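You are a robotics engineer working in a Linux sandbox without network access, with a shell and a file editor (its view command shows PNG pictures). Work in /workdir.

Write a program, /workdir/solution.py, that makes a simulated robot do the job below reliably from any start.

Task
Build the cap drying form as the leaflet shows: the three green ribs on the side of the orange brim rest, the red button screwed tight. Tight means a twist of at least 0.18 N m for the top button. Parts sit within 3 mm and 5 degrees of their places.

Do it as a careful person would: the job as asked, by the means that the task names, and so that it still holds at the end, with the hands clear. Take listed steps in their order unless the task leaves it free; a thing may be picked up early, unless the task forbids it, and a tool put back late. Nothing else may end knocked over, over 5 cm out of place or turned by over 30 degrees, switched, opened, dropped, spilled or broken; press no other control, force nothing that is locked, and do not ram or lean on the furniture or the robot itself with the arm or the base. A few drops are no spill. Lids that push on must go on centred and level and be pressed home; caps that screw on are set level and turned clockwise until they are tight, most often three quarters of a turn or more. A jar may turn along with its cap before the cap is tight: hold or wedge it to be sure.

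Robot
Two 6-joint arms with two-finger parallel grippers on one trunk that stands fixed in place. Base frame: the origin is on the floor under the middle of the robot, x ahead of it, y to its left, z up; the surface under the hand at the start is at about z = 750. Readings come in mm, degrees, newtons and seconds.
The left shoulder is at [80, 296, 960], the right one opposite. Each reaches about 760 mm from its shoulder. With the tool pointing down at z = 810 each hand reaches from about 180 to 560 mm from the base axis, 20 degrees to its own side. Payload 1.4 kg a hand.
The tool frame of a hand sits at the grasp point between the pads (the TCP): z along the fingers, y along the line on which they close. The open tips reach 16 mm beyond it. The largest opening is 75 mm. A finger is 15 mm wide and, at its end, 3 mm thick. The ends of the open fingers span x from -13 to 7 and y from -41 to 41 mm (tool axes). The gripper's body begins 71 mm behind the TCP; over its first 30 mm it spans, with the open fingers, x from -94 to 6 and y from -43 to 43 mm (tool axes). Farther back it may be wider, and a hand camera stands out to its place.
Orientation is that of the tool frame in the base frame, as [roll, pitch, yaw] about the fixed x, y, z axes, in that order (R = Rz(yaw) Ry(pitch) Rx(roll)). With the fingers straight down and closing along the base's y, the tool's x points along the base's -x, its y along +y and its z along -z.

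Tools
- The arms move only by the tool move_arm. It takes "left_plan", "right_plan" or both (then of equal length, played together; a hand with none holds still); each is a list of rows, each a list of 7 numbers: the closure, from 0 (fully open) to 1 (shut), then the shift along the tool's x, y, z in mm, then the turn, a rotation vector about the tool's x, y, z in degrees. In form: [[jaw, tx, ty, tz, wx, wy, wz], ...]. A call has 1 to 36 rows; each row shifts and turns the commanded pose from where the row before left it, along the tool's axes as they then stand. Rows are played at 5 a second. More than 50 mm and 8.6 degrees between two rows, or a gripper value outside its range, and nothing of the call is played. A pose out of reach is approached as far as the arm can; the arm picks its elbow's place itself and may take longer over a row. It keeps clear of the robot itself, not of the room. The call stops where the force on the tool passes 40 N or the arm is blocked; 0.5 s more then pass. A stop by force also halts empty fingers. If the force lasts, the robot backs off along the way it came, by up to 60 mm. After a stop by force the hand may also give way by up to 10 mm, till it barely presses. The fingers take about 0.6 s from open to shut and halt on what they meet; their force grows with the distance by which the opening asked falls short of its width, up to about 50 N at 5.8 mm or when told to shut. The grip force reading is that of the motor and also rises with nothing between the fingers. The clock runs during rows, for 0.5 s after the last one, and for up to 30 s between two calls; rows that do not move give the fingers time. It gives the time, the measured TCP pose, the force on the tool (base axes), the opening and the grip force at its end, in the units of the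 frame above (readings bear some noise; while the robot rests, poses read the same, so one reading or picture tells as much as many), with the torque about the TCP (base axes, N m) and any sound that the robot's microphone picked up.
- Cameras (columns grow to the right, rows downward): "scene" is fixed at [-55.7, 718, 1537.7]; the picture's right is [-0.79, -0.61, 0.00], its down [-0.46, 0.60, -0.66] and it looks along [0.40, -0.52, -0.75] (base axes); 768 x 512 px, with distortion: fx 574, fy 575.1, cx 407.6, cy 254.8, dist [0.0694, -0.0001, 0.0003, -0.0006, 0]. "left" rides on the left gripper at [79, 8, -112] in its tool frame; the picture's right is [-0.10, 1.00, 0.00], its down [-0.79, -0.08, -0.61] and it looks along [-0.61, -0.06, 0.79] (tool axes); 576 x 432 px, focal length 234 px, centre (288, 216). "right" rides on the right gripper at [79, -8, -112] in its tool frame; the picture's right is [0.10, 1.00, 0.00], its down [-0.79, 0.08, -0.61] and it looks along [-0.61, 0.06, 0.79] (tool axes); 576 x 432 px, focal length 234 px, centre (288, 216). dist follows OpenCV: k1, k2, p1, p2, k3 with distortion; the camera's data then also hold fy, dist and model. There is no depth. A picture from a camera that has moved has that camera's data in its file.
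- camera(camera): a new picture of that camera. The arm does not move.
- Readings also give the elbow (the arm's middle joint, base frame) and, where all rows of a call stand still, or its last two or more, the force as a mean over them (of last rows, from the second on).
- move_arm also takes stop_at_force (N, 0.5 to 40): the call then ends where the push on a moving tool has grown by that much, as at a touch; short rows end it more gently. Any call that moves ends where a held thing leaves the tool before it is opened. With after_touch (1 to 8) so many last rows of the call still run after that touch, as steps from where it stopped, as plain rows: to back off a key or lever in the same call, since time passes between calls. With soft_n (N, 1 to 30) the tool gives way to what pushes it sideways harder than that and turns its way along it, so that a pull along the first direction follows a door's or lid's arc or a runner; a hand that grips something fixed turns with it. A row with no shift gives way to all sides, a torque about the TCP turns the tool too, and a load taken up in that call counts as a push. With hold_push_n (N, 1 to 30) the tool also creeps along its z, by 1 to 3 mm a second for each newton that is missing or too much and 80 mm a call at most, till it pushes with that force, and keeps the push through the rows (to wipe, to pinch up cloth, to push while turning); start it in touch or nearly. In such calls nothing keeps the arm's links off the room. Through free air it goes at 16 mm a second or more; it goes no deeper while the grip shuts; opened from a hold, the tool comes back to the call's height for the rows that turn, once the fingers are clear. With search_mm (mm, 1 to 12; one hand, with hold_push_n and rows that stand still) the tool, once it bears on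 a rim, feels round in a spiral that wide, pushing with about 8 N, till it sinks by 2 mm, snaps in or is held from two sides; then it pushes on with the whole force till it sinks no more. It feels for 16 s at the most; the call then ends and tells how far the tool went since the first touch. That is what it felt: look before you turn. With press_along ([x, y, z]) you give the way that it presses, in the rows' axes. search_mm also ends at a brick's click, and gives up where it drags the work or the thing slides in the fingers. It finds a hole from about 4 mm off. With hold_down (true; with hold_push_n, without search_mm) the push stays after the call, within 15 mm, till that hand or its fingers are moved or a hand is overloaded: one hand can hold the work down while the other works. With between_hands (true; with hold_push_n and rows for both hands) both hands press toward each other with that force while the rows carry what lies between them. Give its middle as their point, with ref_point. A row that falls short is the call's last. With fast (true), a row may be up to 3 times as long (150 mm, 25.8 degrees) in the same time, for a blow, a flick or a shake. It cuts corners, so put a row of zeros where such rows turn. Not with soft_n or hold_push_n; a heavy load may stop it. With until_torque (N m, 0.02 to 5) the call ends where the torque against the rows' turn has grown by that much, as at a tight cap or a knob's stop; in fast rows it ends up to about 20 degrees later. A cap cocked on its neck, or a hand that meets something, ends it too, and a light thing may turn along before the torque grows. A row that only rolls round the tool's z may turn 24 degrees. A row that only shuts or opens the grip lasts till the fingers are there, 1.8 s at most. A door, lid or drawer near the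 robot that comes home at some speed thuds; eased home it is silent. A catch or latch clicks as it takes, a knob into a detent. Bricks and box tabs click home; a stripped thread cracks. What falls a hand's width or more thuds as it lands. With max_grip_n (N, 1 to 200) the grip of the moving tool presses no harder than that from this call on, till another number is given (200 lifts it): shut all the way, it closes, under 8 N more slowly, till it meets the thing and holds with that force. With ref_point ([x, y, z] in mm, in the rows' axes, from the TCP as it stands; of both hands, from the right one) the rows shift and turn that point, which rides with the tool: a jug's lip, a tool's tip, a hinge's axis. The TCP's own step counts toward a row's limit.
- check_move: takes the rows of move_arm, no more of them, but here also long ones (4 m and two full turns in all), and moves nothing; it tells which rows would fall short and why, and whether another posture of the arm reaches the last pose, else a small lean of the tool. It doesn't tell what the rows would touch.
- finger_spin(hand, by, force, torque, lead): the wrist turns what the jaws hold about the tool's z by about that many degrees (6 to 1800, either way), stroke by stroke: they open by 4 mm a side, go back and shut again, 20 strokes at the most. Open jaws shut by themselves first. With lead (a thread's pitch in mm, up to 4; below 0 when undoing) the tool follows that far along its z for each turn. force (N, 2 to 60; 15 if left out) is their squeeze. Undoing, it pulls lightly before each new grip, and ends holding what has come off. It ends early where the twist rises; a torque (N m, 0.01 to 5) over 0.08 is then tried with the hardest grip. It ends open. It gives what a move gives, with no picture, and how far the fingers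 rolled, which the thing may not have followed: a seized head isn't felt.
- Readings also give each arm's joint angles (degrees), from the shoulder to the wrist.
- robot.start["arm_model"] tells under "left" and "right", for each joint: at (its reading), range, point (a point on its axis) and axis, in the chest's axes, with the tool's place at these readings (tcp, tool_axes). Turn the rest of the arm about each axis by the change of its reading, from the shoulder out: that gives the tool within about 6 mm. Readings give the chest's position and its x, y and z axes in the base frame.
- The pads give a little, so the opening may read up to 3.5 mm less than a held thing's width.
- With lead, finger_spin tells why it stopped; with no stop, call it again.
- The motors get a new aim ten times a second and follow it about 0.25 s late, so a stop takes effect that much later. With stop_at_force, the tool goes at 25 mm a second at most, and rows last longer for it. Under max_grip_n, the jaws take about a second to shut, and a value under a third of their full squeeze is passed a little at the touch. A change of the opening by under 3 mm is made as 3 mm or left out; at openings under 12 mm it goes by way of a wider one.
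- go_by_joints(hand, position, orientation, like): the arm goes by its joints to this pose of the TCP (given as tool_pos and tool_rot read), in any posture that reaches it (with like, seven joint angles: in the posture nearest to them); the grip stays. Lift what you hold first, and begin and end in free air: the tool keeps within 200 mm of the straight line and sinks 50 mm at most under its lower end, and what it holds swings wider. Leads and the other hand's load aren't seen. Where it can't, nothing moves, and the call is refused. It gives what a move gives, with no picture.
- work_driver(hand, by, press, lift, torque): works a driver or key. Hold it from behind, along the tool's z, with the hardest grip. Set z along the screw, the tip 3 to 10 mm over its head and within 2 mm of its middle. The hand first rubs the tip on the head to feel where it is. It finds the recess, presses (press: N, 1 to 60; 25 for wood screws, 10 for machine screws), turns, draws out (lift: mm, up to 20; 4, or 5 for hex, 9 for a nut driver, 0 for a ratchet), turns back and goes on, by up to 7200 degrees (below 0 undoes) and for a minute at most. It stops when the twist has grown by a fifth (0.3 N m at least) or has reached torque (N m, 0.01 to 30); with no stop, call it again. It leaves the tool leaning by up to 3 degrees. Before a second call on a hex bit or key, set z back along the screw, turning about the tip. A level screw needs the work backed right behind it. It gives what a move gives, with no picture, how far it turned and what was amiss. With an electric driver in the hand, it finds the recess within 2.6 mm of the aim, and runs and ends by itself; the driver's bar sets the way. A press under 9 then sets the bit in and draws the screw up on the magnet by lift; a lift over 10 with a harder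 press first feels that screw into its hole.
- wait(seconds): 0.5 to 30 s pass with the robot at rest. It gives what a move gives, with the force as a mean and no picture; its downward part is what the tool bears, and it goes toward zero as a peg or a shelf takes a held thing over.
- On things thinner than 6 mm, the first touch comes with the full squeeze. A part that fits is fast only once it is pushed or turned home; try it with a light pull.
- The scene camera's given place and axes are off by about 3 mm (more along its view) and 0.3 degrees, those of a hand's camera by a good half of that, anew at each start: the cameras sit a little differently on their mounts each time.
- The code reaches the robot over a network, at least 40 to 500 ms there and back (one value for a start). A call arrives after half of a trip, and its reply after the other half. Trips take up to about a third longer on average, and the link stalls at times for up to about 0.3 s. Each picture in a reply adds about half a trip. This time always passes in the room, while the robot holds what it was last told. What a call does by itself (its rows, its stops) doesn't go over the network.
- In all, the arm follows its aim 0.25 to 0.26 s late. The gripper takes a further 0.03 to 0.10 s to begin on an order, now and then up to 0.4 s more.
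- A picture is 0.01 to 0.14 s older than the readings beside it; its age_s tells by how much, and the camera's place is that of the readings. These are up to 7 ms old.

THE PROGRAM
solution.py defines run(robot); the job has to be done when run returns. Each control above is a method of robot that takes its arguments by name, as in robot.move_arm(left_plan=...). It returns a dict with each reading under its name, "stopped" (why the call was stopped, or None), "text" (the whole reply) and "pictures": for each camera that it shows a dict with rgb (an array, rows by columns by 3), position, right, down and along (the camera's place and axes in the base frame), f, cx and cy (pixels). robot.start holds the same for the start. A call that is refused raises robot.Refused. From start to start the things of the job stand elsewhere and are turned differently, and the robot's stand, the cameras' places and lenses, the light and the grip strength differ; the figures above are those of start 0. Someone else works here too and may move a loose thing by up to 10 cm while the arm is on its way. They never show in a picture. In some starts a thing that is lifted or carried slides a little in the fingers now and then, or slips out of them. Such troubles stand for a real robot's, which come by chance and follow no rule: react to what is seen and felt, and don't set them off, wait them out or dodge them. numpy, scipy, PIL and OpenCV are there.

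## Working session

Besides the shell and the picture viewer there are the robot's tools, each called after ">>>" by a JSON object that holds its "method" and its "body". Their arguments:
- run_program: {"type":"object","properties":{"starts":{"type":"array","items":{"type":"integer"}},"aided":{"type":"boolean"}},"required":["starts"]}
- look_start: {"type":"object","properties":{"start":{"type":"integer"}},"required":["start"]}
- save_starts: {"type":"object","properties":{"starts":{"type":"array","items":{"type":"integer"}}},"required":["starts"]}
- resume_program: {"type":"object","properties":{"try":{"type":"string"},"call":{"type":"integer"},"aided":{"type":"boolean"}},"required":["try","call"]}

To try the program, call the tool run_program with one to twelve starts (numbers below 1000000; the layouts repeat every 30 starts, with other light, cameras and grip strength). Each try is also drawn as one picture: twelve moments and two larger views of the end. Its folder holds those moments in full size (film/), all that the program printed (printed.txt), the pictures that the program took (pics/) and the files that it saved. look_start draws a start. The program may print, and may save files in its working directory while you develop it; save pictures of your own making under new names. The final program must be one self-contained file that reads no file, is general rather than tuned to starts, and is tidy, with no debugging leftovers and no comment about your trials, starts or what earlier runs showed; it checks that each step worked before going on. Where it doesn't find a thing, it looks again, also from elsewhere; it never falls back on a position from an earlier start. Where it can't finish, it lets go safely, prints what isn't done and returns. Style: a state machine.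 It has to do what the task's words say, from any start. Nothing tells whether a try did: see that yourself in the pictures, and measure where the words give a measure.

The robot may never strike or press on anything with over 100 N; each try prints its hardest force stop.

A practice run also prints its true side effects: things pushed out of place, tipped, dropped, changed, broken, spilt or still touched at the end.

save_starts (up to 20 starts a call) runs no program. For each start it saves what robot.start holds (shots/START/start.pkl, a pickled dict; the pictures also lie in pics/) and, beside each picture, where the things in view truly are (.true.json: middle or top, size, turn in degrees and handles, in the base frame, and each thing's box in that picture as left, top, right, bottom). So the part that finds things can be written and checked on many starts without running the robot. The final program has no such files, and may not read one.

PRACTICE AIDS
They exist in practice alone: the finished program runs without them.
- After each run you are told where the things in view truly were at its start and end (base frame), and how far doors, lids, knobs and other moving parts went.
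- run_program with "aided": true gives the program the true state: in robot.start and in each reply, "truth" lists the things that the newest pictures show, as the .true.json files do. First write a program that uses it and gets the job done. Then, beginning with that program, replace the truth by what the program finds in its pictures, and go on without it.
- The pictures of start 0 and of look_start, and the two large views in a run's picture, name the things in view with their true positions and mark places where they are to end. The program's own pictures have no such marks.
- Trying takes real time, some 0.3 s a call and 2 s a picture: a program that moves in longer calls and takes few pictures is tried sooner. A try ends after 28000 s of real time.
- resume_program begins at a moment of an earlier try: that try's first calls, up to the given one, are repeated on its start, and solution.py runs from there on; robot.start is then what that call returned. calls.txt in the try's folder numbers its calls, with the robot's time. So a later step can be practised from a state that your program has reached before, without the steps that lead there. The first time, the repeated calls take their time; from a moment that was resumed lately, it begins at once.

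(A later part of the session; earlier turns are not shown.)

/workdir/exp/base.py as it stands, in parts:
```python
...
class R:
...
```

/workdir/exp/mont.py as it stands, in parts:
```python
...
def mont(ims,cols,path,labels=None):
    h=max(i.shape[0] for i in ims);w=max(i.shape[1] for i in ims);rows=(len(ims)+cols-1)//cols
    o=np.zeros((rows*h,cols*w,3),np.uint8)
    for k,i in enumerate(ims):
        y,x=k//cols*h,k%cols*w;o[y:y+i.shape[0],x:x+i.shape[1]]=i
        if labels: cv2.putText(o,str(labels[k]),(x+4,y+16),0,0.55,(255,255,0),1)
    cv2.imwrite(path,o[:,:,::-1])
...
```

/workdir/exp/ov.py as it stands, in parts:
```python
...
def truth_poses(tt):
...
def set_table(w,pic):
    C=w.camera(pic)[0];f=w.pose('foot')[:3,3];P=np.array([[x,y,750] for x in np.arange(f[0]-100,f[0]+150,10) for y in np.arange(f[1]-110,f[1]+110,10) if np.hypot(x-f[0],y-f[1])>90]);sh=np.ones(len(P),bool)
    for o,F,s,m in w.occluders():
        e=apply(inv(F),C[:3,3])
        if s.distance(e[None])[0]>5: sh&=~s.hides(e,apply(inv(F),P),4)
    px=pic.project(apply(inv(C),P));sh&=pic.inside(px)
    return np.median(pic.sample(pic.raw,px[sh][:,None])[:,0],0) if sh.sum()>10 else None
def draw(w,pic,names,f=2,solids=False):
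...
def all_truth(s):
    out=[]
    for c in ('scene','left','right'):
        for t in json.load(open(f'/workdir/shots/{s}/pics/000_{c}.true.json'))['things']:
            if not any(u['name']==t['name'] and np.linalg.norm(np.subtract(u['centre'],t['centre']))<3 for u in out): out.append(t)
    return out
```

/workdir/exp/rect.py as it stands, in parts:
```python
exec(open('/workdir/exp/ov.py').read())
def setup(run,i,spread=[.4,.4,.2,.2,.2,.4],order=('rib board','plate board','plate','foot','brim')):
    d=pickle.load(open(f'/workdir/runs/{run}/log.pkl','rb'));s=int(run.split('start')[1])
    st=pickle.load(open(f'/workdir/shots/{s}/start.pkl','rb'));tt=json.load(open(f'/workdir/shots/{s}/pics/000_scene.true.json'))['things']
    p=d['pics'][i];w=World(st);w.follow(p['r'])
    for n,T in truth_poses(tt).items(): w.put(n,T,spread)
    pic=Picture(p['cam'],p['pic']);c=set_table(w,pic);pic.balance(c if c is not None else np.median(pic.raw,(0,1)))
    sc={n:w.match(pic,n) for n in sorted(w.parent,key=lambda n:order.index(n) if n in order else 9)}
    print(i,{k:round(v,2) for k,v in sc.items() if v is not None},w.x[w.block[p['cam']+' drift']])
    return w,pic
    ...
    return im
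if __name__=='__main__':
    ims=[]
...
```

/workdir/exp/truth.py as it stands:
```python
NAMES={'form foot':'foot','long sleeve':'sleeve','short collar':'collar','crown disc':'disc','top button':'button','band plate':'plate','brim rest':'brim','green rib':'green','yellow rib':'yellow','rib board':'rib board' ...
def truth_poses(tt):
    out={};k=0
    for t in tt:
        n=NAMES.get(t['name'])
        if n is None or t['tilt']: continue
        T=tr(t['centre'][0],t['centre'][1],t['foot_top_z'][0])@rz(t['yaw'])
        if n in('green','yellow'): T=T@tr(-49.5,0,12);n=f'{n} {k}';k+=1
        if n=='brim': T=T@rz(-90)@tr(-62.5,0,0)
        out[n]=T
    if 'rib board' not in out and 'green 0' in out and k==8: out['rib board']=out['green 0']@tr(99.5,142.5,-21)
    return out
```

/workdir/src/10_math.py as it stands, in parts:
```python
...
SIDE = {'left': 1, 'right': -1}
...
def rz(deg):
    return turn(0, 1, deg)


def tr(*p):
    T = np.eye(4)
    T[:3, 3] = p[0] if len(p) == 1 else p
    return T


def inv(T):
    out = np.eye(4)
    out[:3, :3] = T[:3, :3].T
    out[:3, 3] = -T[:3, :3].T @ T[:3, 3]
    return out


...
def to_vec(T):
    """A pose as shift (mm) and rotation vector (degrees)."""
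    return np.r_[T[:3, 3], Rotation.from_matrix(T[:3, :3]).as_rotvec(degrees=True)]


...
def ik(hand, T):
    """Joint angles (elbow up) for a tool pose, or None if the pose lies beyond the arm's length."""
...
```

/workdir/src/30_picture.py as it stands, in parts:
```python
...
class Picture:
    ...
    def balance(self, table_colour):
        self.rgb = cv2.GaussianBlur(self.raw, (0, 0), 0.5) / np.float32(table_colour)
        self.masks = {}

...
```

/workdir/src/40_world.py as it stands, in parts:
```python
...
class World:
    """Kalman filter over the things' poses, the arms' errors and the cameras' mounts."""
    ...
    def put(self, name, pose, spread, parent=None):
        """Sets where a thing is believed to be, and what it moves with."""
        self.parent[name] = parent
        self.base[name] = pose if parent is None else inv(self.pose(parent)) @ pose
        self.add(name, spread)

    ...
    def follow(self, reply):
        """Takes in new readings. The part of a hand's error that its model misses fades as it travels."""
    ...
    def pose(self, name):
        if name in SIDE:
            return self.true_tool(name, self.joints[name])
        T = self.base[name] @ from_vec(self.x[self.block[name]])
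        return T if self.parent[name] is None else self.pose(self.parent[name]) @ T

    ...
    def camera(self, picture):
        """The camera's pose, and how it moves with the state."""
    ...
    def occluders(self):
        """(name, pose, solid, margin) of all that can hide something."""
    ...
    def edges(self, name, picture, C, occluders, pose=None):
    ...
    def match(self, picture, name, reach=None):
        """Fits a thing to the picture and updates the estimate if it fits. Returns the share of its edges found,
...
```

>>> {"method": "run_program", "body": {"starts": [1,12,22,9], "aided": true}}

```text
start 1: the program ran to its end; ended at 328 s after 241 calls; force stops 0; side effects: none; picture: runs/009_start1/film.png
truly, at the start (base frame, mm): form foot middle [480.0, 56.0, 864.0], turned 16.0 degrees; long sleeve middle [592.0, -176.0, 783.0], turned 48.0 degrees; brim rest middle [335.0, 284.0, 775.0], turned -178.0 degrees; short collar middle [542.0, -251.0, 766.0], turned -96.0 degrees; band plate middle [504.0, 288.0, 776.0], turned -88.0 degrees; crown disc middle [501.0, -87.0, 763.0], turned 16.0 degrees; green rib middle [318.0, -119.0, 811.0], turned -90.0 degrees; green rib middle [363.0, -119.0, 811.0], turned -90.0 degrees; green rib middle [408.0, -119.0, 811.0], turned -90.0 degrees; yellow rib middle [453.0, -119.0, 811.0], turned -90.0 degrees; yellow rib middle [318.0, -219.0, 811.0], turned -90.0 degrees; yellow rib middle [363.0, -219.0, 811.0], turned -90.0 degrees; yellow rib middle [408.0, -219.0, 811.0], turned -90.0 degrees; yellow rib middle [453.0, -219.0, 811.0], turned -90.0 degrees; top button middle [603.0, -252.0, 767.0], turned -90.0 degrees; rib board middle [460.0, -170.0, 760.0], turned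 -90.0 degrees
truly, at the end (base frame, mm): form foot middle [480.0, 56.0, 864.0], turned 16.0 degrees; long sleeve middle [592.0, -176.0, 783.0], turned 48.0 degrees; brim rest middle [335.0, 284.0, 775.0], turned -178.0 degrees; short collar middle [542.0, -251.0, 766.0], turned -96.0 degrees; band plate middle [504.0, 288.0, 776.0], turned -88.0 degrees; crown disc middle [501.0, -87.0, 763.0], turned 16.0 degrees; green rib middle [318.0, -119.0, 811.0], turned -90.0 degrees; green rib middle [363.0, -119.0, 811.0], turned -90.0 degrees; green rib middle [408.0, -119.0, 811.0], turned -90.0 degrees; yellow rib middle [453.0, -119.0, 811.0], turned -90.0 degrees; yellow rib middle [318.0, -219.0, 811.0], turned -90.0 degrees; yellow rib middle [363.0, -219.0, 811.0], turned -90.0 degrees; yellow rib middle [408.0, -219.0, 811.0], turned -90.0 degrees; yellow rib middle [453.0, -219.0, 811.0], turned -90.0 degrees; top button middle [603.0, -252.0, 767.0], turned -90.0 degrees; plate board middle [435.0, 286.0, 754.0], turned -88.0 degrees

start 12: the program ran to its end; ended at 407 s after 239 calls; force stops 0; side effects: none; picture: runs/009_start12/film.png
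truly, at the start (base frame, mm): form foot middle [373.0, 254.0, 864.0], turned 91.0 degrees; long sleeve middle [479.0, 85.0, 783.0], turned -131.0 degrees; brim rest middle [311.0, 442.0, 775.0], turned -180.0 degrees; short collar middle [554.0, 100.0, 766.0], turned -109.0 degrees; band plate middle [470.0, 505.0, 776.0], turned -90.0 degrees; crown disc middle [485.0, 1.0, 763.0], turned -24.0 degrees; green rib middle [267.0, 85.0, 811.0], turned -88.0 degrees; green rib middle [312.0, 87.0, 811.0], turned -88.0 degrees; green rib middle [357.0, 89.0, 811.0], turned -88.0 degrees; yellow rib middle [402.0, 90.0, 811.0], turned -88.0 degrees; yellow rib middle [271.0, -14.0, 811.0], turned -88.0 degrees; yellow rib middle [316.0, -13.0, 811.0], turned -88.0 degrees; yellow rib middle [361.0, -11.0, 811.0], turned -88.0 degrees; yellow rib middle [406.0, -10.0, 811.0], turned -88.0 degrees; top button middle [556.0, -1.0, 767.0], turned -175.0 degrees; rib board middle [411.0, 39.0, 760.0], turned -88.0 degrees
truly, at the end (base frame, mm): form foot middle [373.0, 254.0, 864.0], turned 91.0 degrees; long sleeve middle [479.0, 85.0, 783.0], turned -131.0 degrees; brim rest middle [311.0, 442.0, 775.0], turned -180.0 degrees; short collar middle [554.0, 100.0, 766.0], turned -109.0 degrees; band plate middle [470.0, 505.0, 776.0], turned -90.0 degrees; green rib middle [267.0, 85.0, 811.0], turned -88.0 degrees; green rib middle [312.0, 87.0, 811.0], turned -88.0 degrees; green rib middle [357.0, 89.0, 811.0], turned -88.0 degrees; yellow rib middle [402.0, 90.0, 811.0], turned -88.0 degrees; yellow rib middle [271.0, -14.0, 811.0], turned -88.0 degrees; yellow rib middle [316.0, -13.0, 811.0], turned -88.0 degrees; yellow rib middle [361.0, -11.0, 811.0],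 turned -88.0 degrees; yellow rib middle [406.0, -10.0, 811.0], turned -88.0 degrees; top button middle [556.0, -1.0, 767.0], turned -175.0 degrees; plate board middle [401.0, 505.0, 754.0], turned -90.0 degrees; lint roller middle [515.0, -408.0, 776.0], turned 82.0 degrees

start 22: the program ran to its end; ended at 393 s after 241 calls; force stops 0; side effects: none; picture: runs/009_start22/film.png
truly, at the start (base frame, mm): form foot middle [384.0, 123.0, 864.0], turned -110.0 degrees; long sleeve middle [503.0, -38.0, 783.0], turned -90.0 degrees; brim rest middle [271.0, 366.0, 775.0], turned -179.0 degrees; short collar middle [444.0, -176.0, 766.0], turned -11.0 degrees; band plate middle [440.0, 368.0, 776.0], turned -89.0 degrees; crown disc middle [438.0, -78.0, 763.0], turned -53.0 degrees; green rib middle [218.0, -69.0, 811.0], turned -90.0 degrees; green rib middle [263.0, -69.0, 811.0], turned -90.0 degrees; green rib middle [308.0, -69.0, 811.0], turned -90.0 degrees; yellow rib middle [353.0, -69.0, 811.0], turned -90.0 degrees; yellow rib middle [218.0, -169.0, 811.0], turned -90.0 degrees; yellow rib middle [263.0, -169.0, 811.0], turned -90.0 degrees; yellow rib middle [308.0, -169.0, 811.0], turned -90.0 degrees; yellow rib middle [353.0, -169.0, 811.0], turned -90.0 degrees; top button middle [515.0, -185.0, 767.0], turned -36.0 degrees; rib board middle [360.0, -120.0, 760.0], turned -90.0 degrees
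truly, at the end (base frame, mm): form foot middle [384.0, 123.0, 864.0], turned -110.0 degrees; long sleeve middle [503.0, -38.0, 783.0], turned -90.0 degrees; brim rest middle [271.0, 366.0, 775.0], turned -179.0 degrees; short collar middle [444.0, -176.0, 766.0], turned -11.0 degrees; band plate middle [440.0, 368.0, 776.0], turned -89.0 degrees; crown disc middle [438.0, -78.0, 763.0], turned -53.0 degrees; yellow rib middle [353.0, -69.0, 811.0], turned -90.0 degrees; yellow rib middle [218.0, -169.0, 811.0], turned -90.0 degrees; top button middle [515.0, -185.0, 767.0], turned -36.0 degrees; plate board middle [371.0, 367.0, 754.0], turned -89.0 degrees; lint roller roll middle [472.0, -507.0, 776.0], turned to 0.0 degrees (shut 0.0, open 360.0); cap brush middle [459.0, -328.0, 766.0], turned -62.0 degrees; lint roller middle [465.0, -558.0, 776.0], turned 82.0 degrees; box lid middle [513.0, 608.0, 850.0], turned -88.0 degrees; baseball cap middle [544.0, 604.0, 824.0], its own corners [[415.0, 684.0, 788.0], [415.0, 541.0, 777.0], [623.0, 530.0, 810.0], [620.0, 666.0, 832.0]], 71% lying open; baseball cap middle [522.0, 614.0, 799.0], its own corners [[373.0, 680.0, 765.0], [383.0, 530.0, 763.0], [593.0, 538.0, 765.0], [650.0, 707.0, 812.0]], 68% lying open
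truly, parts that move: lint roller roll turns from 0 (shut) to 360 (open) degrees: 0 at the start, 0 to 0 on the way, 0 at the end; spray bottle trigger turns from 0 (shut) to 20 (open) degrees: -0 at the start, -0 to -0 on the way, -0 at the end

start 9: the program ran to its end; ended at 307 s after 239 calls; force stops 0; side effects: none; picture: runs/009_start9/film.png
truly, at the start (base frame, mm): form foot middle [594.0, 67.0, 864.0], turned -99.0 degrees; long sleeve middle [556.0, -233.0, 783.0], turned -33.0 degrees; brim rest middle [407.0, 304.0, 775.0], turned 180.0 degrees; short collar middle [547.0, -176.0, 766.0], turned 94.0 degrees; band plate middle [576.0, 302.0, 776.0], turned -90.0 degrees; crown disc middle [615.0, -198.0, 763.0], turned -90.0 degrees; green rib middle [368.0, -119.0, 811.0], turned -90.0 degrees; green rib middle [413.0, -119.0, 811.0], turned -90.0 degrees; green rib middle [458.0, -119.0, 811.0], turned -90.0 degrees; yellow rib middle [503.0, -119.0, 811.0], turned -90.0 degrees; yellow rib middle [368.0, -219.0, 811.0], turned -90.0 degrees; yellow rib middle [413.0, -219.0, 811.0], turned -90.0 degrees; yellow rib middle [458.0, -219.0, 811.0], turned -90.0 degrees; yellow rib middle [503.0, -219.0, 811.0], turned -90.0 degrees; top button middle [585.0, -125.0, 767.0], turned -48.0 degrees; rib board middle [510.0, -170.0, 760.0], turned -90.0 degrees
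truly, at the end (base frame, mm): form foot middle [594.0, 67.0, 864.0], turned -99.0 degrees; long sleeve middle [556.0, -233.0, 783.0], turned -33.0 degrees; brim rest middle [407.0, 304.0, 775.0], turned 180.0 degrees; short collar middle [547.0, -176.0, 766.0], turned 94.0 degrees; band plate middle [576.0, 302.0, 776.0], turned -90.0 degrees; crown disc middle [615.0, -198.0, 763.0], turned -90.0 degrees; green rib middle [368.0, -119.0, 811.0], turned -90.0 degrees; green rib middle [413.0, -119.0, 811.0], turned -90.0 degrees; green rib middle [458.0, -119.0, 811.0], turned -90.0 degrees; yellow rib middle [503.0, -119.0, 811.0], turned -90.0 degrees; yellow rib middle [368.0, -219.0, 811.0], turned -90.0 degrees; yellow rib middle [413.0, -219.0, 811.0], turned -90.0 degrees; yellow rib middle [458.0, -219.0, 811.0], turned -90.0 degrees; yellow rib middle [503.0, -219.0, 811.0], turned -90.0 degrees; top button middle [585.0, -125.0, 767.0], turned -48.0 degrees; plate board middle [507.0, 302.0, 754.0], turned -90.0 degrees
truly, parts that move: lint roller roll turns from 0 (shut) to 360 (open) degrees: 0 at the start, 0 to 0 on the way, 0 at the end
```

```bash
cd /workdir; cat > exp/cal1.py <<'E'
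exec(open('/workdir/exp/ov.py').read());exec(open('/workdir/exp/truth.py').read())
from multiprocessing import Pool
cv2.setNumThreads(1)
PB={1:(435,286,-88),12:(401,505,-90),22:(371,367,-89),9:(507,302,-90)}
def load(s):
    L=pickle.load(open(f'/workdir/runs/009_start{s}/log.pkl','rb'));st=pickle.load(open(f'/workdir/shots/{s}/start.pkl','rb'))
    P=truth_poses(all_truth(s));P['plate board']=tr(PB[s][0],PB[s][1],750)@rz(PB[s][2])
    return [p for p in L if p['cam']!='scene'],st,P
def world_for(st,p,P,spread=[.3,.3,.1,.1,.1,.3]):
    w=World(st);w.follow(p['r']);pic=Picture(p['cam'],p['pic']);w.joints[p['cam']]=ik(p['cam'],pic.given@inv(w.mount[p['cam']]))
    for n,T in P.items(): w.put(n,T,spread)
    return w,pic
def one(s):
    L,st,P=load(s);out=[]
    tc={}
    for h in SIDE:
        cs=[set_table(*world_for(st,p,P)) for p in L if p['cam']==h];cs=np.array([c for c in cs if c is not None]);tc[h]=np.median(cs,0);print(s,h,tc[h],cs.std(0))
    for p in L:
        w,pic=world_for(st,p,P);pic.balance(tc[p['cam']]);C=w.camera(pic)[0];oc=w.occluders()
        cnt={n:len(w.edges(n,pic,C,oc).index)*(2 if n in('brim','plate') else 1 if n in('foot',) else .5 if 'board' in n else .3) for n in P}
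        sc={n:w.match(pic,n) for n in sorted(P,key=lambda n:-cnt[n])}
        out.append(dict(C=w.camera(pic)[0],sc=sc,tc=tc[p['cam']],doubt=np.sqrt(np.diag(w.P)[w.block[p['cam']+' drift']]),drift=w.x[w.block[p['cam']+' drift']].copy()))
    return out
if __name__=='__main__':
    with Pool(2) as pool: R=dict(zip(PB,pool.map(one,PB)))
    pickle.dump(R,open('/workdir/exp/cal1.pkl','wb'))
    for s in R:
        for n in R[s][0]['sc']:
            v=[r['sc'][n] for r in R[s] if r['sc'][n] is not None];print(n,len(v),np.round(np.percentile(v,[10,50]),2),end='; ')
        print()
    for r in R[1][::4]: print(r['drift'],r['doubt'])
E
export OMP_NUM_THREADS=1 OPENBLAS_NUM_THREADS=1; time python3 exp/cal1.py
```

```text
1 left [86.18 80.84 88.  ] [6.69 5.78 5.99]
1 right [87.96 85.91 95.54] [6.67 6.37 7.14]
22 left [93.89 89.95 91.21] [7.99 6.61 5.84]
22 right [99.67 93.08 98.  ] [11.51 11.17 13.58]
12 left [ 96.47  95.97 104.29] [7.14 6.94 7.11]
12 right [ 99.94  94.65 101.28] [ 8.98  9.55 17.  ]
9 left [85.64 79.15 88.34] [11.79 10.13 10.04]
9 right [87.02 81.75 89.48] [5.15 4.89 5.22]
plate 78 [0.44 0.76]; brim 54 [0.32 0.57]; foot 104 [0.15 0.36]; plate board 90 [0.39 0.68]; rib board 111 [0.54 0.83]; green 0 44 [0.46 0.74]; yellow 5 36 [0.3  0.64]; yellow 4 31 [0.27 0.7 ]; green 1 45 [0.45 0.72]; yellow 6 50 [0.28 0.69]; yellow 7 66 [0.32 0.7 ]; sleeve 96 [0.38 0.85]; collar 66 [0.32 0.9 ]; disc 97 [0.26 0.69]; green 2 74 [0.54 0.73]; yellow 3 97 [0.48 0.72]; button 64 [0.28 0.84]; 
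plate 80 [0.36 0.45]; plate board 80 [0.21 0.53]; foot 83 [0.15 0.31]; collar 96 [0.64 0.9 ]; rib board 107 [0.35 0.81]; sleeve 97 [0.53 0.79]; brim 66 [0.1  0.26]; disc 88 [0.3  0.63]; green 0 54 [0.49 0.75]; green 1 60 [0.25 0.69]; green 2 83 [0.3 0.6]; yellow 3 89 [0.47 0.76]; yellow 4 52 [0.46 0.64]; yellow 5 65 [0.48 0.71]; yellow 6 67 [0.35 0.71]; yellow 7 91 [0.27 0.73]; button 84 [0.49 0.8 ]; 
plate 84 [0.32 0.77]; brim 57 [0.09 0.46]; foot 77 [0.1 0.4]; plate board 89 [0.34 0.77]; rib board 87 [0.07 0.79]; green 0 34 [0.42 0.7 ]; green 1 52 [0.28 0.67]; yellow 5 30 [0.37 0.78]; yellow 4 25 [0.46 0.79]; sleeve 81 [0.24 0.77]; green 2 54 [0.25 0.61]; yellow 6 42 [0.37 0.74]; button 56 [0.26 0.77]; disc 74 [0.23 0.65]; collar 41 [0.29 0.9 ]; yellow 3 65 [0.31 0.65]; yellow 7 58 [0.27 0.73]; 
brim 59 [0.4 0.6]; plate 89 [0.3  0.67]; foot 103 [0.17 0.46]; plate board 91 [0.53 0.77]; sleeve 58 [0.22 0.85]; collar 56 [0.14 0.8 ]; disc 80 [0.21 0.61]; green 0 58 [0.36 0.61]; green 1 72 [0.42 0.65]; green 2 80 [0.42 0.67]; yellow 3 82 [0.32 0.74]; yellow 4 55 [0.27 0.66]; yellow 5 59 [0.36 0.64]; yellow 6 74 [0.44 0.69]; yellow 7 77 [0.26 0.71]; button 57 [0.32 0.76]; rib board 106 [0.53 0.88]; 
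[-1.24  1.5  -1.05  0.87  1.38  0.99] [1.26 1.27 1.22 0.17 0.18 0.15]
[ 3.96 -1.49  4.14  0.52  1.39  1.43] [1.3  1.41 1.29 0.29 0.21 0.21]
[ 4.2   8.06 10.28  0.49  2.12  1.71] [1.28 1.27 1.37 0.2  0.21 0.2 ]
[-1.51  3.25  1.38  0.91 -0.58  0.41] [1.23 1.28 1.24 0.17 0.16 0.16]
[-1.5   2.67  0.68  0.91 -0.53  0.34] [1.23 1.28 1.23 0.17 0.16 0.16]
[-0.81  1.93 -0.04  0.56  1.71  1.02] [1.22 1.25 1.2  0.15 0.17 0.15]
[3.61 7.45 1.18 0.07 1.68 1.15] [1.26 1.27 1.29 0.18 0.17 0.17]
[-0.12  0.06  0.47  0.87  1.08  1.35] [1.26 1.28 1.24 0.16 0.17 0.15]
[ 7.08  0.56 -1.42  1.37  0.31  0.4 ] [1.26 1.26 1.25 0.17 0.18 0.16]
[ -7.12  -4.71 -35.66   3.79   4.37  -0.48] [1.48 1.53 1.49 0.26 0.3  0.19]
[5.63 4.63 0.77 0.74 1.51 1.02] [1.37 1.32 1.33 0.18 0.2  0.17]
[ 8.35  3.94 -1.83  0.9   1.08  0.66] [1.24 1.25 1.25 0.16 0.17 0.16]
[0.36 7.85 5.26 0.27 1.46 2.2 ] [1.24 1.27 1.21 0.17 0.17 0.16]
[1.15 5.91 7.66 0.12 1.25 2.29] [1.24 1.28 1.21 0.17 0.17 0.16]
[0.81 6.43 4.66 0.39 1.49 2.38] [1.24 1.27 1.21 0.17 0.17 0.16]
[-1.78  0.66  1.06  2.    1.92 -2.01] [1.25 1.28 1.28 0.22 0.21 0.18]
[ 2.2  -1.49 -0.11 -1.2   2.31 -0.05] [1.23 1.24 1.21 0.15 0.16 0.15]
[-1.34 -2.14 -0.99 -2.65  3.34 -0.64] [1.3  1.34 1.35 0.24 0.23 0.16]
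[ 1.79  0.37  2.6  -1.77  2.55 -0.68] [1.25 1.31 1.26 0.22 0.2  0.16]
[ 3.28 -5.15  6.41 -4.41  1.42 -1.34] [1.35 1.34 1.34 0.25 0.27 0.16]
[ 1.17 -0.01  0.69 -0.89  2.36 -0.59] [1.23 1.24 1.22 0.16 0.16 0.15]
[ 1.73 -0.31 -0.13 -1.91  1.54  0.02] [1.24 1.25 1.23 0.16 0.16 0.15]
[ 5.05 -0.92  2.4  -0.9   2.39 -0.59] [1.23 1.24 1.22 0.16 0.16 0.15]
[ 4.82 -0.85  2.3  -0.88  2.33 -0.6 ] [1.23 1.24 1.22 0.16 0.16 0.15]
[-0.58 -1.6   7.09  1.44  1.93 -2.27] [1.51 1.67 1.76 0.42 0.39 0.31]
[-5.82  7.28  1.79 -1.12  1.21  0.3 ] [1.23 1.27 1.25 0.17 0.16 0.16]
[ 3.94  1.18  1.57 -0.82  2.24 -0.44] [1.23 1.26 1.24 0.17 0.19 0.16]
[ 6.86 -6.09  5.51  0.22  2.58 -2.04] [1.23 1.29 1.22 0.17 0.17 0.16]
[ 6.83 -6.43  5.35  0.23  2.47 -2.09] [1.23 1.29 1.22 0.17 0.17 0.15]
real	1m8.021s
user	2m6.629s
sys	0m3.089s
```

```bash
cd /workdir; cat > exp/cv.py <<'E'
__name__='x';exec(open('/workdir/exp/cal1.py').read())
R=pickle.load(open('/workdir/exp/cal1.pkl','rb'))
def posed(s,i,D={}):
    if s not in D: D[s]=load(s)
    L,st,P=D[s];P=R.get(('P',s),P);p=L[i];w,pic=world_for(st,p,P);pic.balance(R[s][i]['tc']);h=p['cam']
    w.x[w.block[h+' drift']]=to_vec(inv(w.pose(h))@R[s][i]['C']@inv(w.mount[h]));return w,pic
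def zoom(w,pic,n,size=480):
    e=w.edges(n,pic,w.camera(pic)[0],w.occluders());lo=np.maximum(e.pixel.min(0)-12,0);hi=e.pixel.max(0)+12;f=min(6,size/(hi-lo).max())
    im=draw(w,pic,[n],f);return im[int(lo[1]*f):int(hi[1]*f),int(lo[0]*f):int(hi[0]*f)][:size,:size]
E
cat > /tmp/a.py <<'E'
exec(open('/workdir/exp/cv.py').read())
ims=[];lab=[]
for s,n in ((1,'foot'),(12,'foot'),(12,'brim')):
    I=[i for i,r in enumerate(R[s]) if r['sc'][n] is not None and r['sc'][n]<.4 and sum(v is not None and v>.6 for v in r['sc'].values())>=2]
    for i in I[::len(I)//4][:4]:
        w,pic=posed(s,i);ims.append(zoom(w,pic,n,450));lab.append((s,i,round(R[s][i]['sc'][n],2)))
mont(ims,4,'v/a.png',lab)
E
python3 /tmp/a.py
```

```text
(no output)
```

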